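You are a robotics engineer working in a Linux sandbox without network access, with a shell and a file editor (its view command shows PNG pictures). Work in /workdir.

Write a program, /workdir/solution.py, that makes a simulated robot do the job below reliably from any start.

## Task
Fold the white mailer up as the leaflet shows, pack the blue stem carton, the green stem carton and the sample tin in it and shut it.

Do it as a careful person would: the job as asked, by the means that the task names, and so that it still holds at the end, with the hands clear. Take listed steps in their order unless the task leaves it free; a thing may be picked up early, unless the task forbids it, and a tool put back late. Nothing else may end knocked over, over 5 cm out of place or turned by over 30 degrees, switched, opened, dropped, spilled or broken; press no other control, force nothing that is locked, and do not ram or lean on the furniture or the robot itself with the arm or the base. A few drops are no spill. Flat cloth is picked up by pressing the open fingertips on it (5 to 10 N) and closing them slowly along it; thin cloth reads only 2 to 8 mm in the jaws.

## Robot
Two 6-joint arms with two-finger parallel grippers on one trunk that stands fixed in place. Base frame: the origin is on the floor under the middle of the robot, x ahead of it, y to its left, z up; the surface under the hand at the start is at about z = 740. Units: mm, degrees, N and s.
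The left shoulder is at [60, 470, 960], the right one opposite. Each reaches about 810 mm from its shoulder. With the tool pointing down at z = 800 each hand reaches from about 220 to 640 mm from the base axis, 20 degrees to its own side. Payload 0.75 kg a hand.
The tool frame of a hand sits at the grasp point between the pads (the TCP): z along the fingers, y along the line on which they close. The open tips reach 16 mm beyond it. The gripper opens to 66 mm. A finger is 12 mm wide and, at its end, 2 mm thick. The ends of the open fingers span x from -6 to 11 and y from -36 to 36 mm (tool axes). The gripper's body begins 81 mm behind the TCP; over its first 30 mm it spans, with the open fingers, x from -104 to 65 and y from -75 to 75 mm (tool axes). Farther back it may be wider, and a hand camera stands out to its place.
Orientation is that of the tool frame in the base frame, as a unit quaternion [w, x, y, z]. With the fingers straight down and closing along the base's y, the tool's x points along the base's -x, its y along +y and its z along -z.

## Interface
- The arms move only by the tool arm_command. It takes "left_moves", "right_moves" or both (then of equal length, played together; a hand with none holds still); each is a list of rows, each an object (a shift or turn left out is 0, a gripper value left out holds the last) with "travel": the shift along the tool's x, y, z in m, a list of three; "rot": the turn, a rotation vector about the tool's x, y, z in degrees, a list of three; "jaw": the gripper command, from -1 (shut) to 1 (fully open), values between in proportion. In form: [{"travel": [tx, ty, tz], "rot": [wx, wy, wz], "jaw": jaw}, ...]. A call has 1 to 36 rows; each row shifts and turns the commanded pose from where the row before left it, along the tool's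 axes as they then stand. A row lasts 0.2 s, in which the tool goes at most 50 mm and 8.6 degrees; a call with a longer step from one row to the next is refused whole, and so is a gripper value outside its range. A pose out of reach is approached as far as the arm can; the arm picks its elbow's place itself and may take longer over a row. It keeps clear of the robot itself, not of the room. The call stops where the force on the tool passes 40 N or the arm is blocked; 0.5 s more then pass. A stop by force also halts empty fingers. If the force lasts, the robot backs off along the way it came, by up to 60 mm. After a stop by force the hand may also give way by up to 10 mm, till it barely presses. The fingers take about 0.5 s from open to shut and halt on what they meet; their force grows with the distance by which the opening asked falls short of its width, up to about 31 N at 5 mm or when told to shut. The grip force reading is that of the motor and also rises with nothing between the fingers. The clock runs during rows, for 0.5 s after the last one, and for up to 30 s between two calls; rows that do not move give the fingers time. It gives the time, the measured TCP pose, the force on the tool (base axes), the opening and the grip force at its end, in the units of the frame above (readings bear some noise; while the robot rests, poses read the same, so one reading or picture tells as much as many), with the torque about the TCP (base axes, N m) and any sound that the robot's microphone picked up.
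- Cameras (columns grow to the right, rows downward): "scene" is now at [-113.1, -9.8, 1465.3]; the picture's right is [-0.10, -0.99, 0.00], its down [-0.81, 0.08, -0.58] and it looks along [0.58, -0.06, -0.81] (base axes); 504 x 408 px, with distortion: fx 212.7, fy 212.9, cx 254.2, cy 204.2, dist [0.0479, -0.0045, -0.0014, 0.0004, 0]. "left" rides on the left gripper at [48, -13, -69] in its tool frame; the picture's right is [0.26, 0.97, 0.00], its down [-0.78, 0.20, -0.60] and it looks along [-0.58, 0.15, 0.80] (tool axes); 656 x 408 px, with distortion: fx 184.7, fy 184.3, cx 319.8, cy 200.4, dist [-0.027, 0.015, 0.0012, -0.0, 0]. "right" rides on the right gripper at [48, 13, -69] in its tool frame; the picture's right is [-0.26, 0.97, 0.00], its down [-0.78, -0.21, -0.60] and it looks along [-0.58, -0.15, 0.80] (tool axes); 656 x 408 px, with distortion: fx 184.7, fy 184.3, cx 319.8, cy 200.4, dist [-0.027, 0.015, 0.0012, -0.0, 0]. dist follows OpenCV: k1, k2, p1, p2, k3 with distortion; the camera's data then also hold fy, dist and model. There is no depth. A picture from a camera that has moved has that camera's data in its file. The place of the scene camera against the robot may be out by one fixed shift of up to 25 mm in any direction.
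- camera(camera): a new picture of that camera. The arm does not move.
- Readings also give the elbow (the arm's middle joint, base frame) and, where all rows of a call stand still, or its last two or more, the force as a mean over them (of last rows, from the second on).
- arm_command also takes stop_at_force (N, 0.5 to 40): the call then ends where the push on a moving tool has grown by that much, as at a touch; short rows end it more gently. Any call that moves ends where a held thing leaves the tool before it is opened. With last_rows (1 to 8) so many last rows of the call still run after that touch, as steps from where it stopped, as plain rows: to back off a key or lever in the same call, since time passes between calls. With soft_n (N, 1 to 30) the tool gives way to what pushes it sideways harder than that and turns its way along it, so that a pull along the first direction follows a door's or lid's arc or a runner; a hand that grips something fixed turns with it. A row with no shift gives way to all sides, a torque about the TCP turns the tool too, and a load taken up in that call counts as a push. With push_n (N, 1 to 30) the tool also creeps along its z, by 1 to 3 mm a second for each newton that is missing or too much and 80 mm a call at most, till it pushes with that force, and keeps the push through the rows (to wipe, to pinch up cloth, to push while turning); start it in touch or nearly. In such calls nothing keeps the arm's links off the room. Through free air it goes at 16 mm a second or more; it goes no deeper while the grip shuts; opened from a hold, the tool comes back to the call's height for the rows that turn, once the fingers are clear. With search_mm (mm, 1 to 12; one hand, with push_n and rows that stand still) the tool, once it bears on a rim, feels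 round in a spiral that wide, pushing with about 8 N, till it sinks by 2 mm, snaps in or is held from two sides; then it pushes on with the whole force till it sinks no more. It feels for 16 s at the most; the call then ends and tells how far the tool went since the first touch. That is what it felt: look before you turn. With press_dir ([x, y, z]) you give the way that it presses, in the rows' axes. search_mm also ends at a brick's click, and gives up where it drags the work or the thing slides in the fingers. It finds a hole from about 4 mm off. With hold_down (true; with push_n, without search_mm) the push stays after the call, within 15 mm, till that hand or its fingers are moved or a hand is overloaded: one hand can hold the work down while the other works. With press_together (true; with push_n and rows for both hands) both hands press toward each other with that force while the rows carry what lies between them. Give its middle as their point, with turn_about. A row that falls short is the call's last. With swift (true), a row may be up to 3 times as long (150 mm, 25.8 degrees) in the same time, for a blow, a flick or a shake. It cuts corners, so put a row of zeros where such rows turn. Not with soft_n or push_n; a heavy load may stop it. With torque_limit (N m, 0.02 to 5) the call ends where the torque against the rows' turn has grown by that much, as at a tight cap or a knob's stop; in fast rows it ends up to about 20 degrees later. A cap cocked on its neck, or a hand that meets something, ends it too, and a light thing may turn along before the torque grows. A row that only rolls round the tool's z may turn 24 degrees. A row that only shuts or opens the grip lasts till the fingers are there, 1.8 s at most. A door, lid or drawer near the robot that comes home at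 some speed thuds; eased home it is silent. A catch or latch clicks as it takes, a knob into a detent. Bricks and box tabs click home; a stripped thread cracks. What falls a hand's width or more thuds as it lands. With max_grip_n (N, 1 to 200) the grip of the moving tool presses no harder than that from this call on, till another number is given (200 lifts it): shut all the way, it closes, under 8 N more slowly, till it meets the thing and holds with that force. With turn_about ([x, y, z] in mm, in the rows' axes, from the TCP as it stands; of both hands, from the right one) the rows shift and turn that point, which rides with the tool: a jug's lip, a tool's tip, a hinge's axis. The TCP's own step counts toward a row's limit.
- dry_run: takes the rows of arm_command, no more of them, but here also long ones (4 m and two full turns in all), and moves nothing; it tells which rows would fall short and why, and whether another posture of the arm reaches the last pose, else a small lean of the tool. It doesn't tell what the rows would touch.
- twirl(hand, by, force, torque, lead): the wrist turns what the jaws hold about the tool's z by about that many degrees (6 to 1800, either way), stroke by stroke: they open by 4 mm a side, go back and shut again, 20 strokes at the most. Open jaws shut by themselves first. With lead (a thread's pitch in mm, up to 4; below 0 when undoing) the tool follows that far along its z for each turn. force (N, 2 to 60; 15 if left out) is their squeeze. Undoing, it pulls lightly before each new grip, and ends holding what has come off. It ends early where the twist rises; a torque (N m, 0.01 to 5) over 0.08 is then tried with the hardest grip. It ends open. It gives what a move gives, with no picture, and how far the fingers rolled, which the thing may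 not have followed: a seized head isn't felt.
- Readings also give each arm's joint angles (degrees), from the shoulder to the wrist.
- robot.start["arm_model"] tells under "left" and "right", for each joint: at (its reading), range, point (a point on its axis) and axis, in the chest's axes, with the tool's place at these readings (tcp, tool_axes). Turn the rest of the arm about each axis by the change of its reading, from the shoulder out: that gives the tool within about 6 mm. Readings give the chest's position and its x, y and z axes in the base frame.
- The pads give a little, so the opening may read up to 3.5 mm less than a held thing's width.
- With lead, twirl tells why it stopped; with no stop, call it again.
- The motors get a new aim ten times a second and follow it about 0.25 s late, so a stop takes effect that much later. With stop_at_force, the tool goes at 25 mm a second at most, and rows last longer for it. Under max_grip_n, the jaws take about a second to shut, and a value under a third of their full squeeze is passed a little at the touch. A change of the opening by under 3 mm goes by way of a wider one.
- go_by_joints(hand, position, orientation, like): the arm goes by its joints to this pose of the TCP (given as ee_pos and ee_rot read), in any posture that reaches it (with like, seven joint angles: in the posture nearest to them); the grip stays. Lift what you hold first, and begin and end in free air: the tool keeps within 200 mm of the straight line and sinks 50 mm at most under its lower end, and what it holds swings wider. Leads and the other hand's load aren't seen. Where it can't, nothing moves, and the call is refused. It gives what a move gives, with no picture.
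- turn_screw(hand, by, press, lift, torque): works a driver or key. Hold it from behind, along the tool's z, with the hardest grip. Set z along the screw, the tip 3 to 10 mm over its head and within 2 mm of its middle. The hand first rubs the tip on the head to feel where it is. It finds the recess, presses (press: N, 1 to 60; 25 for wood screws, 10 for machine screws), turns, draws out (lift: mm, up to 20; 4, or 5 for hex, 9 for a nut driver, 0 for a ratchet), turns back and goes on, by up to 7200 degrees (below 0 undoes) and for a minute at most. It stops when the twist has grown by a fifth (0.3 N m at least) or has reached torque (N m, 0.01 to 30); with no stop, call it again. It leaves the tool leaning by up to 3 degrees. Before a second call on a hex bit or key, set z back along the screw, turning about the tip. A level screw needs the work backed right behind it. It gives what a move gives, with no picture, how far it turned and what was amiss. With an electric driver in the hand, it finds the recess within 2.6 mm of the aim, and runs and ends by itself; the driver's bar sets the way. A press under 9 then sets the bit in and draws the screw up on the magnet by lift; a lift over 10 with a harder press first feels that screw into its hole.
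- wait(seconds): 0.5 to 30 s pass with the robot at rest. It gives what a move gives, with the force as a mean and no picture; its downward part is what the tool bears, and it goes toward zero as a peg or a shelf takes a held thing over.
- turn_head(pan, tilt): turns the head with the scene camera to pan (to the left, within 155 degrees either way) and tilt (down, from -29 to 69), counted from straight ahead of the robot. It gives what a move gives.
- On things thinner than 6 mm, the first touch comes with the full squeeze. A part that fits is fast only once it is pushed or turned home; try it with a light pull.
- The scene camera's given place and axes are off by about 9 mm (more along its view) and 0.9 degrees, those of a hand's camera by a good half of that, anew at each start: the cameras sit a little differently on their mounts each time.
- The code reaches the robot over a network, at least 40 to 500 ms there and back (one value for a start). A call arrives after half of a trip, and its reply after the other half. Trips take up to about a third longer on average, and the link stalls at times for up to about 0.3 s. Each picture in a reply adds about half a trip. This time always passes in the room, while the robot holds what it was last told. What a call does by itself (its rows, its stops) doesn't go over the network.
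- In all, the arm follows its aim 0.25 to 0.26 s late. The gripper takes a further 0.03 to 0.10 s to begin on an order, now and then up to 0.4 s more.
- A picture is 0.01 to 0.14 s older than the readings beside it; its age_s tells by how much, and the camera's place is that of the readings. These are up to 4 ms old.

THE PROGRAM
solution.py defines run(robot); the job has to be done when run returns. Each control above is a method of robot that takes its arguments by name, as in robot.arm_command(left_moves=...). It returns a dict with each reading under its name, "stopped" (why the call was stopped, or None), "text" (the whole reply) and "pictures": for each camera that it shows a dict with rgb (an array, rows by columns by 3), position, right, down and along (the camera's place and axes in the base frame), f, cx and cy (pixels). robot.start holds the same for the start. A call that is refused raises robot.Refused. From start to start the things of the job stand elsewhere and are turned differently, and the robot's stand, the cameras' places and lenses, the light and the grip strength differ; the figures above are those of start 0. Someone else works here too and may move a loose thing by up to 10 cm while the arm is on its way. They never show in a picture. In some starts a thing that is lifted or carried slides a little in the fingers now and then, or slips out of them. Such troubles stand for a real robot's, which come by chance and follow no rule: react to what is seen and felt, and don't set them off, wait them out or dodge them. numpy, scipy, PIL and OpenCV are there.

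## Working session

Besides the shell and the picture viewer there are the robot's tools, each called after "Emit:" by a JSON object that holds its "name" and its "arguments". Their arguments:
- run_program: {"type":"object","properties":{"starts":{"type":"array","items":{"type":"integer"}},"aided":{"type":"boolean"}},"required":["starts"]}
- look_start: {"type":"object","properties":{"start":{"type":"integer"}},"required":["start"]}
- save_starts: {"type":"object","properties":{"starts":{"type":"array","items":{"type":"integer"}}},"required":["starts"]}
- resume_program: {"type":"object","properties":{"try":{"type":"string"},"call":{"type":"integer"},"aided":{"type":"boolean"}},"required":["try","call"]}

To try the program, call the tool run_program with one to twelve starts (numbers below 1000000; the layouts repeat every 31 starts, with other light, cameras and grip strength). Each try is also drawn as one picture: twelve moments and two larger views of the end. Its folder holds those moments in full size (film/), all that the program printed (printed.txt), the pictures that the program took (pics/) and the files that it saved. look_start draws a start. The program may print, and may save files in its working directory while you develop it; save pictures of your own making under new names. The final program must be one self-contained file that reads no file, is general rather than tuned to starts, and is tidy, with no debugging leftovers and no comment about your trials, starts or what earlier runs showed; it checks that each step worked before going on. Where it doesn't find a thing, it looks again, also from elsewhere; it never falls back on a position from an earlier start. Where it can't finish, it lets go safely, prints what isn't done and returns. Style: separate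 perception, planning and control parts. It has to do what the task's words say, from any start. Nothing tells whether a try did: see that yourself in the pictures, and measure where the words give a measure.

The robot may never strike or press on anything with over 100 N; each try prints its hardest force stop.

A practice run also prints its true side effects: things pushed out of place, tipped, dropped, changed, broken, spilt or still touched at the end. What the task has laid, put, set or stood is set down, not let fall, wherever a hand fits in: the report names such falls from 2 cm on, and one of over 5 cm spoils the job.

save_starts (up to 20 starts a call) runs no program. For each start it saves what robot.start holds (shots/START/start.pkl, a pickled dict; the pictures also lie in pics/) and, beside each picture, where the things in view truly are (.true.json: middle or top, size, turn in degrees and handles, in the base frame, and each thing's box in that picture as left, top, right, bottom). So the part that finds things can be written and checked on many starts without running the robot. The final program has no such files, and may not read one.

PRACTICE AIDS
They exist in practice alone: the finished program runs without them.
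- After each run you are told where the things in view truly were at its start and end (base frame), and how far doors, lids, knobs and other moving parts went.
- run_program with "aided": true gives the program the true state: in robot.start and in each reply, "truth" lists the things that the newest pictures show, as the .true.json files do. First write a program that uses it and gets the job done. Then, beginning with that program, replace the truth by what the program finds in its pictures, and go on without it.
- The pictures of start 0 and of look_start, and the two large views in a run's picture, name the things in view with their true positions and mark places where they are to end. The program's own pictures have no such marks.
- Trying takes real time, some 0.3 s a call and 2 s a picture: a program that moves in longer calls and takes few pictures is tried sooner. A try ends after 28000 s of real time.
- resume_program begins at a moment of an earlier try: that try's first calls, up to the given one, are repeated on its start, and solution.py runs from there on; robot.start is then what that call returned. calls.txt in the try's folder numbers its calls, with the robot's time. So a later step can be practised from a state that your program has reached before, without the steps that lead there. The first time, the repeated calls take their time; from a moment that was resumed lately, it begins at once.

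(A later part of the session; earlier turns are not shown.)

Emit:
{"name": "run_program", "arguments": {"starts": [31,33,35,47], "aided": true}}

```text
start 31: the program ran to its end; ended at 749 s after 328 calls; force stops 1, the hardest at 40 N; side effects: none; picture: runs/057_start31/film.png
truly, at the start (base frame, mm): white mailer middle [350.0, -94.0, 741.0], turned -97.0 degrees; blue stem carton middle [372.0, 167.0, 749.0], turned -6.0 degrees; white mailer inside top [354.0, -94.0, 743.0], turned -97.0 degrees; green stem carton middle [378.0, -355.0, 749.0], turned 40.0 degrees; sample tin middle [520.0, -342.0, 748.0], turned -61.0 degrees; white mailer right inner wall middle [327.0, -281.0, 741.0], turned to 0.0 degrees (shut 90.0, open 0.0); white mailer left outer wall middle [364.0, 25.0, 741.0], turned to -0.0 degrees (shut 90.0, open 0.0); white mailer right wall top middle [331.0, -247.0, 741.0], turned to 0.0 degrees (shut 90.0, open 0.0); white mailer left wall top middle [369.0, 60.0, 741.0], turned to 0.0 degrees (shut 90.0, open 0.0); white mailer left front ear middle [279.0, 24.0, 741.0], turned to -0.0 degrees (shut 90.0, open 0.0); white mailer right back ear middle [420.0, -212.0, 741.0], turned to 0.0 degrees (shut 90.0, open 0.0); white mailer right outer wall middle [335.0, -213.0, 741.0], turned to -0.0 degrees (shut 90.0, open 0.0); white mailer left back ear middle [446.0, 4.0, 741.0], turned to 0.0 degrees (shut 90.0, open 0.0); white mailer left inner wall middle [373.0, 94.0, 741.0], turned to 0.0 degrees (shut 90.0, open 0.0); white mailer front wall middle [265.0, -83.0, 741.0], turned to 0.0 degrees (shut 90.0, open 0.0); white mailer back wall middle [435.0, -104.0, 741.0], turned to -0.0 degrees (shut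 90.0, open 0.0)
truly, at the end (base frame, mm): white mailer middle [409.0, 16.0, 741.0], turned -66.0 degrees; blue stem carton middle [558.0, 170.0, 749.0], turned 1.0 degrees; white mailer inside top [413.0, 17.0, 743.0], turned -66.0 degrees; green stem carton middle [378.0, -381.0, 749.0], turned 40.0 degrees; sample tin middle [520.0, -342.0, 748.0], turned -61.0 degrees; white mailer left lid wing middle [433.0, 136.0, 856.0], turned to 0.0 degrees (shut 90.0, open 0.0); white mailer right lid wing middle [514.0, -48.0, 856.0], turned to 1.3 degrees (shut 90.0, open 0.0); white mailer right inner wall middle [485.0, -157.0, 743.0], turned to 0.8 degrees (shut 90.0, open 0.0); white mailer left inner wall middle [333.0, 189.0, 743.0], turned to -0.1 degrees (shut 90.0, open 0.0); white mailer left wall top middle [347.0, 158.0, 742.0], turned to 1.0 degrees (shut 90.0, open 0.0); white mailer right wall top middle [472.0, -126.0, 742.0], turned to 1.1 degrees (shut 90.0, open 0.0); white mailer right back ear middle [477.0, -50.0, 775.0], turned to 83.6 degrees (shut 90.0, open 0.0); white mailer left outer wall middle [361.0, 126.0, 742.0], turned to 0.3 degrees (shut 90.0, open 0.0); white mailer left front ear middle [300.0, 80.0, 769.0], turned to -40.1 degrees (shut 90.0, open 0.0); white mailer left back ear middle [435.0, 140.0, 769.0], turned to -40.0 degrees (shut 90.0, open 0.0); white mailer right front ear middle [411.0, -75.0, 775.0], turned to 91.7 degrees (shut 90.0, open 0.0)
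truly, parts that move: white mailer right inner wall turns from 90 (shut) to 0 (open) degrees: 0 at the start, 0 to 1.2 on the way, 0.8 at the end; white mailer left outer wall turns from 90 (shut) to 0 (open) degrees: -0 at the start, -0.2 to 0.7 on the way, 0.3 at the end; white mailer right wall top turns from 90 (shut) to 0 (open) degrees: 0 at the start, 0 to 1.2 on the way, 1.1 at the end; white mailer left wall top turns from 90 (shut) to 0 (open) degrees: 0 at the start, 0 to 1.6 on the way, 1 at the end; white mailer left front ear turns from 90 (shut) to 0 (open) degrees: -0 at the start, -75.2 to 0.1 on the way, -40.1 at the end; white mailer right back ear turns from 90 (shut) to 0 (open) degrees: 0 at the start, -75.8 to 145.1 on the way, 83.6 at the end; white mailer right outer wall turns from 90 (shut) to 0 (open) degrees: -0 at the start, -0.3 to 0.2 on the way, 0 at the end; white mailer left back ear turns from 90 (shut) to 0 (open) degrees: 0 at the start, -75.8 to 0 on the way, -40 at the end

start 33: the program ran to its end; ended at 369 s after 180 calls; force stops 1, the hardest at 40 N; side effects: stem mailer is still touched; picture: runs/057_start33/film.png
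truly, at the start (base frame, mm): white mailer middle [387.0, -107.0, 741.0], turned -127.0 degrees; blue stem carton middle [357.0, 125.0, 749.0], turned -9.0 degrees; white mailer inside top [390.0, -110.0, 743.0], turned -127.0 degrees; green stem carton middle [336.0, -411.0, 749.0], turned -7.0 degrees; sample tin middle [364.0, -324.0, 748.0], turned -118.0 degrees; white mailer front wall middle [319.0, -56.0, 741.0], turned to 0.0 degrees (shut 90.0, open 0.0); white mailer left front ear middle [384.0, 30.0, 741.0], turned to -0.0 degrees (shut 90.0, open 0.0); white mailer right front ear middle [254.0, -144.0, 741.0], turned to -0.0 degrees (shut 90.0, open 0.0); white mailer left outer wall middle [459.0, -11.0, 741.0], turned to -0.0 degrees (shut 90.0, open 0.0); white mailer right lid wing middle [463.0, -289.0, 741.0], turned to 0.0 degrees (shut 90.0, open 0.0); white mailer right back ear middle [389.0, -245.0, 741.0], turned to 0.0 degrees (shut 90.0, open 0.0); white mailer left wall top middle [479.0, 17.0, 741.0], turned to 0.0 degrees (shut 90.0, open 0.0); white mailer right inner wall middle [274.0, -259.0, 741.0], turned to 0.0 degrees (shut 90.0, open 0.0); white mailer right outer wall middle [315.0, -203.0, 741.0], turned to -0.0 degrees (shut 90.0, open 0.0); white mailer right wall top middle [294.0, -231.0, 741.0], turned to 0.0 degrees (shut 90.0, open 0.0); white mailer left inner wall middle [500.0, 44.0, 741.0], turned to 0.0 degrees (shut 90.0, open 0.0)
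truly, at the end (base frame, mm): white mailer middle [388.0, -13.0, 741.0], turned -90.0 degrees; blue stem carton middle [562.0, 165.0, 749.0], turned 0.0 degrees; white mailer inside top [392.0, -13.0, 743.0], turned -90.0 degrees; green stem carton middle [336.0, -411.0, 749.0], turned -7.0 degrees; sample tin middle [438.0, -366.0, 748.0], turned -118.0 degrees; white mailer front wall middle [302.0, -13.0, 742.0], turned to 0.2 degrees (shut 90.0, open 0.0); white mailer back wall middle [473.0, -13.0, 741.0], turned to 0.0 degrees (shut 90.0, open 0.0); white mailer right back ear middle [471.0, -122.0, 742.0], turned to 0.0 degrees (shut 90.0, open 0.0); white mailer left outer wall middle [388.0, 107.0, 742.0], turned to 0.1 degrees (shut 90.0, open 0.0); white mailer left front ear middle [304.0, 96.0, 742.0], turned to 0.0 degrees (shut 90.0, open 0.0); white mailer right outer wall middle [387.0, -133.0, 742.0], turned to 0.1 degrees (shut 90.0, open 0.0); white mailer right lid wing middle [557.0, -114.0, 742.0], turned to 0.0 degrees (shut 90.0, open 0.0); white mailer left back ear middle [472.0, 96.0, 742.0], turned to 0.0 degrees (shut 90.0, open 0.0); white mailer right wall top middle [387.0, -168.0, 742.0], turned to 0.0 degrees (shut 90.0, open 0.0); white mailer right front ear middle [303.0, -121.0, 742.0], turned to 0.1 degrees (shut 90.0, open 0.0); white mailer left wall top middle [388.0, 142.0, 742.0], turned to -0.1 degrees (shut 90.0, open 0.0)
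truly, parts that move: white mailer front wall turns from 90 (shut) to 0 (open) degrees: 0 at the start, 0 to 0.2 on the way, 0.2 at the end; white mailer left front ear turns from 90 (shut) to 0 (open) degrees: -0 at the start, -0 to -0 on the way, 0 at the end; white mailer right front ear turns from 90 (shut) to 0 (open) degrees: -0 at the start, -0 to 0.1 on the way, 0.1 at the end; white mailer left outer wall turns from 90 (shut) to 0 (open) degrees: -0 at the start, -0 to 0.2 on the way, 0.1 at the end; white mailer right lid wing turns from 90 (shut) to 0 (open) degrees: 0 at the start, 0 to 0 on the way, 0 at the end; white mailer right back ear turns from 90 (shut) to 0 (open) degrees: 0 at the start, 0 to 0.1 on the way, 0 at the end; white mailer left wall top turns from 90 (shut) to 0 (open) degrees: 0 at the start, -0.1 to 0 on the way, -0.1 at the end; white mailer right inner wall turns from 90 (shut) to 0 (open) degrees: 0 at the start, 0 to 0.2 on the way, 0.2 at the end

start 35: the program ran to its end; ended at 667 s after 298 calls; force stops 0; side effects: none; picture: runs/057_start35/film.png
truly, at the start (base frame, mm): white mailer middle [416.0, -152.0, 741.0], turned -109.0 degrees; blue stem carton middle [469.0, 131.0, 749.0], turned -5.0 degrees; white mailer inside top [420.0, -153.0, 743.0], turned -109.0 degrees; green stem carton middle [305.0, -433.0, 749.0], turned -14.0 degrees; sample tin middle [458.0, -416.0, 748.0], turned -98.0 degrees; white mailer left front ear middle [372.0, -22.0, 741.0], turned to -0.0 degrees (shut 90.0, open 0.0); white mailer left outer wall middle [455.0, -39.0, 741.0], turned to -0.0 degrees (shut 90.0, open 0.0); white mailer left wall top middle [466.0, -6.0, 741.0], turned to 0.0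 degrees (shut 90.0, open 0.0); white mailer left inner wall middle [477.0, 27.0, 741.0], turned to 0.0 degrees (shut 90.0, open 0.0); white mailer front wall middle [336.0, -125.0, 741.0], turned to 0.0 degrees (shut 90.0, open 0.0); white mailer left back ear middle [531.0, -76.0, 741.0], turned to 0.0 degrees (shut 90.0, open 0.0); white mailer right inner wall middle [355.0, -331.0, 741.0], turned to 0.0 degrees (shut 90.0, open 0.0); white mailer right wall top middle [366.0, -299.0, 741.0], turned to 0.0 degrees (shut 90.0, open 0.0); white mailer back wall middle [497.0, -180.0, 741.0], turned to -0.0 degrees (shut 90.0, open 0.0); white mailer right front ear middle [301.0, -228.0, 741.0], turned to -0.0 degrees (shut 90.0, open 0.0); white mailer right outer wall middle [377.0, -266.0, 741.0], turned to -0.0 degrees (shut 90.0, open 0.0)
truly, at the end (base frame, mm): white mailer middle [410.0, 9.0, 742.0], turned -69.0 degrees; blue stem carton middle [559.0, 169.0, 749.0], turned 0.0 degrees; white mailer inside top [414.0, 10.0, 743.0], turned -69.0 degrees; green stem carton middle [305.0, -433.0, 749.0], turned -14.0 degrees; sample tin middle [458.0, -416.0, 748.0], turned -98.0 degrees; white mailer right lid wing middle [514.0, -59.0, 856.0], turned to -1.3 degrees (shut 90.0, open 0.0); white mailer left lid wing middle [441.0, 128.0, 856.0], turned to 0.0 degrees (shut 90.0, open 0.0); white mailer right inner wall middle [478.0, -168.0, 743.0], turned to 0.8 degrees (shut 90.0, open 0.0); white mailer left inner wall middle [342.0, 185.0, 742.0], turned to -0.0 degrees (shut 90.0, open 0.0); white mailer right wall top middle [466.0, -136.0, 742.0], turned to 1.0 degrees (shut 90.0, open 0.0); white mailer left wall top middle [355.0, 153.0, 742.0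], turned to 0.6 degrees (shut 90.0, open 0.0); white mailer right back ear middle [474.0, -60.0, 775.0], turned to 85.3 degrees (shut 90.0, open 0.0); white mailer right outer wall middle [453.0, -103.0, 741.0], turned to -0.0 degrees (shut 90.0, open 0.0); white mailer left outer wall middle [367.0, 121.0, 742.0], turned to 0.2 degrees (shut 90.0, open 0.0); white mailer right front ear middle [407.0, -81.0, 775.0], turned to 96.2 degrees (shut 90.0, open 0.0); white mailer left back ear middle [441.0, 132.0, 769.0], turned to -38.2 degrees (shut 90.0, open 0.0)
truly, parts that move: white mailer left front ear turns from 90 (shut) to 0 (open) degrees: -0 at the start, -72.1 to -0 on the way, -37.7 at the end; white mailer left outer wall turns from 90 (shut) to 0 (open) degrees: -0 at the start, -0.1 to 1.3 on the way, 0.2 at the end; white mailer left wall top turns from 90 (shut) to 0 (open) degrees: 0 at the start, -0.1 to 1.3 on the way, 0.6 at the end; white mailer left inner wall turns from 90 (shut) to 0 (open) degrees: 0 at the start, 0 to 0.1 on the way, -0 at the end; white mailer front wall turns from 90 (shut) to 0 (open) degrees: 0 at the start, 0 to 160.9 on the way, 80.3 at the end; white mailer left back ear turns from 90 (shut) to 0 (open) degrees: 0 at the start, -73.1 to 0 on the way, -38.2 at the end; white mailer right inner wall turns from 90 (shut) to 0 (open) degrees: 0 at the start, -0.1 to 1.1 on the way, 0.8 at the end; white mailer right wall top turns from 90 (shut) to 0 (open) degrees: 0 at the start, -0.1 to 1.2 on the way, 1 at the end

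start 47: the program ran to its end; ended at 280 s after 114 calls; force stops 0; side effects: none; picture: runs/057_start47/film.png
truly, at the start (base frame, mm): white mailer middle [352.0, -94.0, 741.0], turned -59.0 degrees; blue stem carton middle [364.0, 141.0, 749.0], turned 25.0 degrees; white mailer inside top [355.0, -92.0, 743.0], turned -59.0 degrees; green stem carton middle [431.0, -452.0, 749.0], turned -13.0 degrees; sample tin middle [365.0, -348.0, 748.0], turned -94.0 degrees; white mailer left back ear middle [367.0, 43.0, 741.0], turned to 0.0 degrees (shut 90.0, open 0.0); white mailer left outer wall middle [289.0, 9.0, 741.0], turned to -0.0 degrees (shut 90.0, open 0.0); white mailer left wall top middle [271.0, 38.0, 741.0], turned to 0.0 degrees (shut 90.0, open 0.0); white mailer right front ear middle [337.0, -230.0, 741.0], turned to -0.0 degrees (shut 90.0, open 0.0); white mailer back wall middle [425.0, -49.0, 741.0], turned to -0.0 degrees (shut 90.0, open 0.0); white mailer left lid wing middle [444.0, 80.0, 741.0], turned to 0.0 degrees (shut 90.0, open 0.0); white mailer left inner wall middle [253.0, 67.0, 741.0], turned to 0.0 degrees (shut 90.0, open 0.0); white mailer right inner wall middle [451.0, -255.0, 741.0], turned to 0.0 degrees (shut 90.0, open 0.0); white mailer lid middle [497.0, -5.0, 741.0], turned to -0.0 degrees (shut 90.0, open 0.0); white mailer right wall top middle [433.0, -226.0, 741.0], turned to 0.0 degrees (shut 90.0, open 0.0); white mailer left front ear middle [223.0, -45.0, 741.0], turned to -0.0 degrees (shut 90.0, open 0.0)
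truly, at the end (base frame, mm): white mailer middle [379.0, -6.0, 742.0], turned -87.0 degrees; blue stem carton middle [562.0, 174.0, 749.0], turned 1.0 degrees; white mailer inside top [383.0, -6.0, 743.0], turned -87.0 degrees; green stem carton middle [431.0, -452.0, 749.0], turned -13.0 degrees; sample tin middle [365.0, -348.0, 748.0], turned -94.0 degrees; white mailer right wall top middle [387.0, -161.0, 742.0], turned to -0.0 degrees (shut 90.0, open 0.0); white mailer left wall top middle [372.0, 148.0, 742.0], turned to -0.1 degrees (shut 90.0, open 0.0); white mailer right outer wall middle [386.0, -126.0, 742.0], turned to 0.0 degrees (shut 90.0, open 0.0); white mailer left outer wall middle [373.0, 113.0, 742.0], turned to -0.0 degrees (shut 90.0, open 0.0); white mailer right inner wall middle [389.0, -195.0, 742.0], turned to 0.0 degrees (shut 90.0, open 0.0); white mailer left inner wall middle [370.0, 182.0, 742.0], turned to 0.1 degrees (shut 90.0, open 0.0); white mailer left back ear middle [458.0, 106.0, 742.0], turned to 0.0 degrees (shut 90.0, open 0.0); white mailer right front ear middle [301.0, -119.0, 742.0], turned to 0.0 degrees (shut 90.0, open 0.0); white mailer right back ear middle [469.0, -111.0, 742.0], turned to 0.0 degrees (shut 90.0, open 0.0); white mailer left front ear middle [290.0, 98.0, 742.0], turned to 0.0 degrees (shut 90.0, open 0.0); white mailer left lid wing middle [544.0, 102.0, 742.0], turned to 0.0 degrees (shut 90.0, open 0.0)
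truly, parts that move: white mailer left back ear turns from 90 (shut) to 0 (open) degrees: 0 at the start, 0 to 0 on the way, 0 at the end; white mailer left outer wall turns from 90 (shut) to 0 (open) degrees: -0 at the start, -0 to -0 on the way, -0 at the end; white mailer left wall top turns from 90 (shut) to 0 (open) degrees: 0 at the start, -0.1 to 0 on the way, -0.1 at the end; white mailer right front ear turns from 90 (shut) to 0 (open) degrees: -0 at the start, -0 to -0 on the way, 0 at the end; white mailer back wall turns from 90 (shut) to 0 (open) degrees: -0 at the start, -0 to -0 on the way, -0 at the end; white mailer left lid wing turns from 90 (shut) to 0 (open) degrees: 0 at the start, 0 to 0 on the way, 0 at the end; white mailer left inner wall turns from 90 (shut) to 0 (open) degrees: 0 at the start, 0 to 0.2 on the way, 0.1 at the end; white mailer right inner wall turns from 90 (shut) to 0 (open) degrees: 0 at the start, 0 to 0.2 on the way, 0 at the end
```

```bash
cd /workdir; ls runs | tail -4; for d in $(ls -d runs/* | tail -4); do wc -l $d/out.txt; tail -n 3 $d/out.txt | cut -c1-200; done
```

```text
057_start31
057_start33
057_start35
057_start47
59 runs/057_start31/out.txt
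323 look 0.88 @412,16,-66.0 err 3,-0,0 tuck 45?(TRUE 1) Lbe -3(TRUE -40)
328 look 0.69 @412,17,-66.3 err 3,1,-0 front 104 back 82? lid 2? tuck 45 Lfe -40? Lbe -3?(TRUE -40) Lwing -0? Louter -1 Linner 4(TRUE -0) Rfe 91? Rbe 85? Rwing 0? Router 1 Rinner -1
# 328 EXC StepFailed('2 attempts were not enough') ['dv.py:74', '70_job.py:61']
33 runs/057_start33/out.txt
172 look 0.97 @386,-8,-89.5 err -2,5,0
180 look 0.97 @387,-9,-89.6 err -1,4,0 Rbe 1
# 180 EXC StepFailed('2 attempts were not enough') ['dv.py:74', '70_job.py:61']
52 runs/057_start35/out.txt
293 look 0.90 @410,11,-68.6 err -0,2,0 tuck 50?(TRUE 1)
298 look 0.75 @409,11,-68.7 err -1,2,0 front 80 back 81? lid 0? tuck 49 Lfe -37 Lbe -38? Lwing -0? Louter -1 Linner 3(TRUE -0) Rfe 95 Rbe 87? Rwing -1? Router -1 Rinner 5(TRUE 1)
# 298 EXC StepFailed('2 attempts were not enough') ['dv.py:74', '70_job.py:61']
20 runs/057_start47/out.txt
108 look 0.97 @372,-8,-86.2 err -5,-1,-0 Linner 5(TRUE 0)
113 look 0.94 @376,-8,-87.1 err -3,-2,-0 Linner 5(TRUE 0)
# 113 EXC StepFailed('2 attempts were not enough') ['dv.py:74', '70_job.py:61']
```

```bash
cd /workdir && wc -l src/* && cat runs/057_start31/out.txt | cut -c1-260
```

```text
   112 src/00_head.py
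    95 src/10_card.py
    23 src/15_things.py
   133 src/20_arm.py
   423 src/30_vision.py
    67 src/35_things.py
   223 src/40_control.py
   170 src/50_plan.py
   163 src/55_folds.py
    95 src/57_table.py
   304 src/60_workplace.py
   382 src/70_job.py
  2190 total
# 0 find the mailer t0 real0
  !! 39 left far -62
  !! 41 left far -62
  !! 43 left far -60
# 48 put the blue stem carton aside t123 real110
51 spot b 375,168,-6 true 372,167,-6 z749
59 spot b NONE true 309,176,-6 z749
63 spot b 312,176,-6 true 309,176,-6 z749
77 spot b 562,171,1 true 558,170,1 z749
# 77 put the green stem carton aside t172 real156
81 spot g 380,-354,40 true 378,-355,40 z749
94 spot g 381,-380,41 true 378,-381,40 z749
# 94 put the sample tin aside t197 real179
# 96 lay the blank straight t200 real183
105 look 0.95 @380,-27,-91.6 err 3,1,0
110 look 0.98 @384,-13,-89.1 err 2,-4,-0
# 110 raise the back wall t228 real220
113 look 0.99 @384,-8,-89.4 err 2,1,-0
118 look 0.97 @385,-9,-89.3 err 3,0,-0
126 look 0.98 @387,-8,-88.3 err 3,1,-0 Rbe 5
128 look 0.97 @387,-9,-88.3 err 3,0,-0
136 look 0.99 @387,-8,-88.2 err 3,1,-0 Rbe 11
150 look 0.87 @386,-10,-88.9 err 3,1,0 back 49 Rbe 14
# 150 raise the front wall t304 real325
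156 look 0.99 @385,-9,-89.0 err 3,0,-0
161 look 0.94 @385,-9,-89.0 err 3,1,-0
169 look 0.92 @385,-9,-89.2 err 2,0,-0 Rfe 6
171 look 0.95 @385,-9,-89.2 err 2,1,-0
179 look 0.92 @386,-8,-89.3 err 3,1,-0 Rfe 12
193 look 0.89 @387,-8,-88.5 err 2,2,1 front 52 Rfe 17
# 193 stand the back wall up t393 real428
198 look 0.94 @385,-6,-88.9 err 3,1,0
218 look 0.89 @385,-7,-88.9 err 2,1,0 front 45 back 99 Lbe -40 Rfe 15(TRUE 11) Rbe -41
# 218 stand the front wall up t447 real499
239 look 0.83 @386,-7,-88.7 err 2,1,0 front 91? back 91 Lfe -20?(TRUE -40) Rfe -20?(TRUE -40)
# 239 fold the right back ear in t497 real558
245 look 0.82 @383,-5,-88.5 err 2,1,0 front 95 Lfe -20?(TRUE -40) Rfe -20?(TRUE -40)
257 look 0.83 @383,-5,-88.6 err 2,1,0 front 95 back 81 Lfe -20?(TRUE -40) Rfe -20?(TRUE -40) Rbe 83
# 257 fold the right front ear in t552 real610
STOP 261 stopped in row 10 (left hand): the force on the tool passed its limit at 40 N (the readings are
Trouble while trying to fold the right front ear in: a hand met more force than it may
  at ['do:56', 'fold_ear:208', 'crease:233', 'push_round:222', 'move:187', 'follow:184', 'play:162', 'send:129']
272 look 0.88 @409,9,-70.3 err 2,-0,-0 front 92 Lfe -20?(TRUE -40) Rfe -20?(TRUE 5)
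277 look 0.82 @409,10,-70.3 err 2,1,-0 front 93 back 82? lid 2? tuck 0? Lfe -40 Lbe -5(TRUE -40) Lwing -0? Louter -1 Linner 3(TRUE -0) Rfe 4 Rbe 83? Rwing -1? Router -1 Rinner 3
# 277 fold the right front ear in t606 real670
281 look 0.89 @409,10,-70.1 err 2,1,-0
293 look 0.91 @414,14,-66.0 err 2,1,-0 front 81 back 82 Lbe -4?(TRUE -40) Rfe 91
# 293 lock the right side wall t657 real718
Trouble while trying to lock the right side wall: the right hand cannot reach that far
  at ['do:56', 'close_side:231', 'right_walls:217', 'approach:138', 'route:169']
302 look 0.91 @413,16,-66.1 err 3,1,-0 Lbe -3(TRUE -40)
307 look 0.71 @412,16,-66.2 err 2,1,-0 front 104 back 82? lid 2? tuck 45 Lfe -40? Lbe -3? Lwing -0? Louter -1 Linner 1 Rfe 91? Rbe 83? Rwing 0? Router -0 Rinner 2
# 307 lock the right side wall t690 real754
311 look 0.74 @412,16,-66.1 err 2,1,-0 front 104(TRUE 81) tuck 45?(TRUE 1)
Trouble while trying to lock the right side wall: the right hand cannot reach that far
  at ['do:56', 'close_side:231', 'right_walls:217', 'approach:138', 'route:169']
323 look 0.88 @412,16,-66.0 err 3,-0,0 tuck 45?(TRUE 1) Lbe -3(TRUE -40)
328 look 0.69 @412,17,-66.3 err 3,1,-0 front 104 back 82? lid 2? tuck 45 Lfe -40? Lbe -3?(TRUE -40) Lwing -0? Louter -1 Linner 4(TRUE -0) Rfe 91? Rbe 85? Rwing 0? Router 1 Rinner -1
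# 328 EXC StepFailed('2 attempts were not enough') ['dv.py:74', '70_job.py:61']
```

```bash
cd /workdir && cat src/60_workplace.py
```

```text
# ======================================================================
# The job: looking, moving about and holding
# ======================================================================


class Workplace:
    """The robot's hands and cameras, and what it knows of the mailer and the things."""

    def __init__(self, robot):
        self.robot = robot
        self.hands = Hands(robot)
        self.mailer = None
        self.things = things_to_pack()
        self.holds = dict.fromkeys(HANDS)
        self.scene_step = np.zeros(6)

    # ---- looking

    def view(self, camera, spread=(0.5, 0.15)):
        picture = self.robot.camera(camera=camera)["pictures"][camera]
        if camera == "scene":
            view = View(picture, nudged(reported_camera(picture), self.scene_step), spread)
        else:
            view = View(picture, self.hands[camera].model.camera(self.hands[camera].joints), spread)
        for hand, arm in self.hands.arms.items():
            blocks = arm.model.blocks(arm.joints, arm.opening)
            view.hide(blocks[:4] if hand == camera else blocks)
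        return view

    def sight_flat_blank(self):
        for pan, tilt in ((-10, 52), (5, 60), (-25, 45)):
            self.hands.take(self.robot.turn_head(pan=pan, tilt=tilt))
            scene = self.view("scene", (9, 0.9))
            fit = find_flat_blank(scene)
            if fit.agreement > 0.7:
                return scene, fit.mailer
        raise StepFailed("the flat mailer is not to be seen")

    def survey(self, hand, calibration):
        """Look at the blank from all round with one hand's camera; tell how often it was seen well."""
        arm, views, seen = self.hands[hand], [], 0
        for target in survey_poses(arm.model, calibration.mailer):
            self.hands.swing(hand, [arm.goal, arm.model.posture(target)])
            views.append(self.view(hand, (10, 6 if seen < 3 else 2)))
            fit = locate_camera(views[-1], calibration.mailer)
            if fit.agreement > 0.85 and fit.found.sum() > 100:
                calibration.add_sighting(hand, arm.joints, fit)
                calibration.solve()
                seen += 1
        calibration.add_mount(hand, *locate_fingers(views, arm.model.camera_mount, arm.opening))
        self.hands.swing(hand, [arm.goal, arm.model.posture(parking_pose(hand))])
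        return seen

    def calibrate(self):
        """Learn the errors of the arms and the cameras from the flat blank."""
        for hand in HANDS:
            self.hands.restart_at(hand, parking_pose(hand))
        for _ in range(3):
            scene, blank = self.sight_flat_blank()
            calibration = Calibration({hand: self.hands[hand].model for hand in HANDS}, blank)
            seen = [self.survey(hand, calibration) for hand in ("right", "left")]
            if min(seen) >= 6 and distance(self.sight_flat_blank()[1].frame, blank.frame) < 4 and calibration.solve().max() < 2:
                self.mailer = calibration.mailer
                self.scene_step = difference(locate_camera(scene, self.mailer).cameras[0], scene.reported)
                return
        raise StepFailed("the cameras do not agree on where the mailer lies")

    def look(self, *cameras, expect=None):
        """Bring the mailer's model up to date; `expect` gives the least, likely and greatest angle of changed creases."""
        expect = expect or {}
        guess = self.mailer.changed({name: likely for name, (_, likely, _) in expect.items()})
        ranges = {name: (least, greatest) for name, (least, _, greatest) in expect.items()}
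        views = {camera: self.view(camera) for camera in cameras}
        fit = refit_mailer(list(views.values()), guess, ranges)
        if fit.agreement < 0.6:
            views = [views.get(camera) or self.view(camera) for camera in ("scene", *HANDS)]
            fits = [refit_mailer(views, start, ranges) for start in (guess, search_mailer(views[0], guess, ranges))]
            fit = max(fits, key=lambda each: each.agreement)
        if fit.agreement < 0.45:
            raise StepFailed("the mailer does not look as it should")
        self.mailer = fit.mailer.changed({name: guess[name] for name in CREASES if not fit.confirms(name)})
        return fit

    def inspect(self, hand, expect):
        """See what a hand has done, from a second place too if the first crease named does not show."""
        self.hands.grip(hand, FULL_OPENING)
        if not self.look(hand, "scene", expect=expect).confirms(next(iter(expect))):
            self.approach(hand, viewpoint(self.mailer, hand), FULL_OPENING)
            self.look(*HANDS, "scene", expect=expect)

    def blocks(self, but=None):
        return [thing.block() for thing in self.things if thing is not but and thing.place is not None]

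    def spot(self, hand, thing, around, floor):
        """Look for a thing near a point with a hand's camera."""
        place = find_thing(self.view(hand), thing, around - 150, around + 150, floor, 1.0)
        thing.place = thing.place if place is None else place
        return place is not None

    def search(self, thing):
        """Look for a thing all over the table: with the scene camera, then with the hands' cameras."""
        self.park()
        thing.place = find_thing(self.view("scene"), thing, *TABLE_CORNERS, TABLE_Z, 2.0)
        for x, y in ((self.mailer["x"], self.mailer["y"]), (340, -350), (520, -330), (520, -150), (340, 150), (520, 150)):
            if thing.place is None:
                point = np.array((x, y, TABLE_Z))
                hand = self.nearest_hand(point)
                place = pose(point + 110 * UP, turn(UP * bearing(point - self.hands[hand].model.shoulder)))
                self.approach(hand, grasp_pose(self.hands[hand].model, place), FULL_OPENING)
                self.spot(hand, thing, point, TABLE_Z)
                self.park()
        if thing.place is None:
            raise StepFailed(f"the {thing.name} is not to be seen")

    # ---- moving about

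    def nearest_hand(self, point):
        return min(HANDS, key=lambda hand: np.linalg.norm(point - self.hands[hand].model.shoulder))

    def withdraw(self, hand, height):
        here = self.hands[hand].goal_pose
        self.hands.move(hand, shifted(here, 10 * UP), pace=SLOW)
        self.hands.move(hand, shifted(here, max(11, TABLE_Z + height - here[2, 3]) * UP), pace=25)

    def back_off(self, hand, length):
        self.hands.move(hand, backed(self.hands[hand].goal_pose, length))

    def approach(self, hand, target, opening):
        """Go to a pose in free air, round whatever stands in the way."""
        self.let_go(hand)
        arm, frame = self.hands[hand], self.mailer.frame
        here, aside = arm.goal_pose, SIDE[hand] * frame[:3, 0]
        beside = frame @ pose((SIDE[hand] * 240, -30, 170), leaning(hand, 10, 0, 250))
        shifts = [60 * UP, 80 * aside + 40 * UP, 140 * UP, 170 * aside + 60 * UP]
        detours = [[shifted(here, shift), shifted(target, shift)] for shift in shifts] + [[beside]]
        detours += [[shifted(here, shift), beside] + last for shift in shifts for last in ([], [shifted(target, 70 * UP)])]
        surroundings = Surroundings(arm, self.hands[OTHER[hand]], self.mailer, self.blocks())
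        self.hands.swing(hand, surroundings.route(target, opening, detours), opening)

    def line_up(self, hand, plan, height, opening):
        """Go above a pose that `plan` lays out on the mailer, and make sure that the mailer is still there."""
        for _ in range(3):
            target = plan()
            self.approach(hand, shifted(target, height * UP), opening)
            self.look(*[hand] + ["scene"] * (opening < FULL_OPENING))
            if distance(plan(), target) < 8:
                return plan()
        raise StepFailed("the mailer does not stay in its place")

    def park(self, *hands):
        for hand in hands or sorted(HANDS, key=lambda hand: self.holds[hand] is not None):
            if distance(self.hands[hand].goal_pose, parking_pose(hand)) > 20:
                self.approach(hand, parking_pose(hand), FULL_OPENING)

    # ---- holding the mailer

    def is_holding(self, hand, hold):
        arm = self.hands[hand]
        return self.holds[hand] == hold and distance(arm.pose, arm.goal_pose) < 8 and abs((arm.pose - arm.goal_pose)[2, 3]) < 4.5

    def let_go(self, hand):
        hold, self.holds[hand] = self.holds[hand], None
        if hold == "front wall":
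            self.hands.lean_on(hand, np.zeros(3))
            self.hands.close_gently(hand, 24)
            right, back, _ = self.mailer.frame[:3, :3].T
            self.hands.move(hand, nudged(self.hands[hand].goal_pose, np.r_[4 * back + 35 * UP, 16 * right]))
        if hold is not None:
            self.withdraw(hand, 115)

    def hold_down(self, hand, spot, lean, opening=40, height=110):
        """Press the card on the table with both fingertips."""
        if not self.is_holding(hand, spot):
            target = self.line_up(hand, lambda: pressing(self.mailer, hand, spot, leaning(hand, *lean), opening), height, opening)
            self.holds[hand] = spot
            self.hands.move(hand, shifted(target, 8 * UP), pace=25)
            self.hands.move(hand, target, pace=3, push=-18 * UP)

    def hold_by_side(self, hand, spot=(81.5, -18), lean=(28, 0, 180), opening=48):
        """Press the mailer on the table by the top of a finished side wall."""
        def plan():
            return shifted(pressing(self.mailer, hand, spot, leaning(hand, *lean), opening), (WALL - 0.5) * UP)

        for _ in range(3):
            if self.is_holding(hand, spot):
                return
            target = self.line_up(hand, plan, 40, opening)
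            self.holds[hand] = spot
            self.hands.move(hand, shifted(target, 7 * UP))
            self.hands.settle(hand)
            self.hands.move(hand, target, pace=2)
            self.hands.lean_on(hand, -3 * SIDE[hand] * self.mailer.frame[:3, 0] - 25 * UP)
        if not self.is_holding(hand, spot):
            raise StepFailed(f"the {hand} hand slips off the side wall")

    def hold_by_front(self, hand):
        """Clamp the front wall and press the floor behind it on the table."""
        def plan(tilt=16):
            return pressing(self.mailer, hand, (-12, -FLOOR_Y), turn(X_AXIS * tilt) @ leaning(hand, 18, 0, 180), 0)

        if not self.is_holding(hand, "front wall"):
            tilted, target = self.line_up(hand, plan, WALL + 30, 22), plan(0)
            self.holds[hand] = "front wall"
            self.hands.move(hand, shifted(tilted, self.mailer.frame[:3, :3] @ (0, 4, 35)), shifted(target, 6 * UP))
            self.hands.settle(hand)
            self.hands.close_gently(hand, 5)
            self.hands.move(hand, target, pace=2)
            self.hands.lean_on(hand, -22 * UP)
            self.hands.grip(hand, 0)
        if not self.is_holding(hand, "front wall"):
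            raise StepFailed(f"the {hand} hand did not get down astride the front wall")

    def brace(self, hand):
        """Let the holding hand lean against a push from the other side."""
        arm = self.hands[hand]
        self.hands.move(hand, arm.goal_pose, push=arm.push * UP - 3 * SIDE[hand] * self.mailer.frame[:3, 0])

    # ---- working the card

    def push_round(self, stroke, first, last, pace=4.0):
        angles = angles_between(first, last)
        self.hands.move(stroke.hand, *map(stroke.pose, angles), pace=pace, push=list(map(stroke.force, angles)))

    def ease_off(self, stroke, first, last):
        self.hands.move(stroke.hand, *map(stroke.pose, angles_between(first, last)), pace=6)

    def crease(self, stroke, lead, farthest, slack):
        """Fold a panel far enough and long enough for it to keep part of the fold."""
        first = self.mailer[stroke.name]
        start = stroke.pose(first + stroke.face * lead)
        self.approach(stroke.hand, backed(start, 65), 0)
        self.hands.move(stroke.hand, start)
        self.push_round(stroke, first, farthest)
        self.hands.rest(SETTING_TIME)
        self.ease_off(stroke, farthest, slack)
        self.back_off(stroke.hand, 80)

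    def lift_edge(self, hand, name, spot, angle, press):
        """Carry the free edge of a flat panel upward on the pad of a finger that presses against it."""
        def beside():
            return edge_path(self.mailer, name, spot, rotation, [self.mailer[name]], -3, FULL_OPENING)[0]

        rotation = leaning(hand, 12.4, 0, 270)
        start = self.line_up(hand, beside, 80, FULL_OPENING)
        self.hands.move(hand, shifted(start, 8 * UP), pace=20)
        self.hands.move(hand, start, pace=2.5, push=-2 * UP)
        opening = FULL_OPENING - 2 * (press + 3)
        self.hands.close_gently(hand, opening)
        angles = angles_between(self.mailer[name] + 5, angle)
        self.hands.move(hand, *edge_path(self.mailer, name, spot, rotation, angles, press, opening), pace=2, push=UP)
        self.hands.grip(hand, FULL_OPENING)

    # ---- handling the things

    def pick_up(self, thing):
        """Take hold of a thing; give the hand that holds it."""
        for _ in range(5):
            if thing.place is None:
                self.search(thing)
            hand = self.nearest_hand(thing.place[:3, 3])
            arm = self.hands[hand]
            expected = facing_away(thing, arm.model.shoulder, self.blocks(thing))
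            self.approach(hand, shifted(grasp_pose(arm.model, expected), 90 * UP), FULL_OPENING)
            if not self.spot(hand, thing, expected[:3, 3], expected[2, 3]):
                thing.place = None
            elif distance(thing.place, expected) < 25:
                thing.place = facing_away(thing, arm.model.shoulder, self.blocks(thing))
                grasp = grasp_pose(arm.model, thing.place)
                self.hands.move(hand, shifted(grasp, (thing.height + 8) * UP), opening=thing.width + 22)
                self.hands.settle(hand, 2)
                self.hands.move(hand, grasp, pace=SLOW)
                if distance(arm.pose, grasp) < 7:
                    self.hands.settle(hand, 1.5, 1)
                    self.hands.grip(hand, 0, max_grip_n=15)
                    if self.has_hold_of(hand, thing):
                        return hand
                self.release(hand, thing.width + 22)
        raise StepFailed(f"the {thing.name} could not be picked up")

    def has_hold_of(self, hand, thing):
        return abs(self.hands[hand].opening - thing.width) < 5

    def release(self, hand, opening):
        self.hands.grip(hand, opening, max_grip_n=200)
        self.withdraw(hand, 100)

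    def carry(self, hand, thing, place, opening):
        """Carry the held thing to a place, set it down and see where it lies."""
        model = self.hands[hand].model
        grip = inverse(thing.place) @ grasp_pose(model, thing.place)
        place = handier_way_round(model, thing.place, place, grip)
        path, thing.place = carrying_path(self.mailer, hand, thing.place, place), None
        for part in (path[:1], path[1:]):
            if self.has_hold_of(hand, thing):
                self.hands.move(hand, *[each @ grip for each in part], pace=16)
        if not self.has_hold_of(hand, thing):
            self.release(hand, FULL_OPENING)
            return
        self.hands.settle(hand, 1.5, 2)
        self.hands.move(hand, shifted(place @ grip, 7 * UP), pace=10)
        self.hands.move(hand, shifted(place @ grip, -UP), pace=2.5, push=-UP)
        self.release(hand, opening)
        self.hands.grip(hand, FULL_OPENING)
        self.spot(hand, thing, place[:3, 3], place[2, 3])
```

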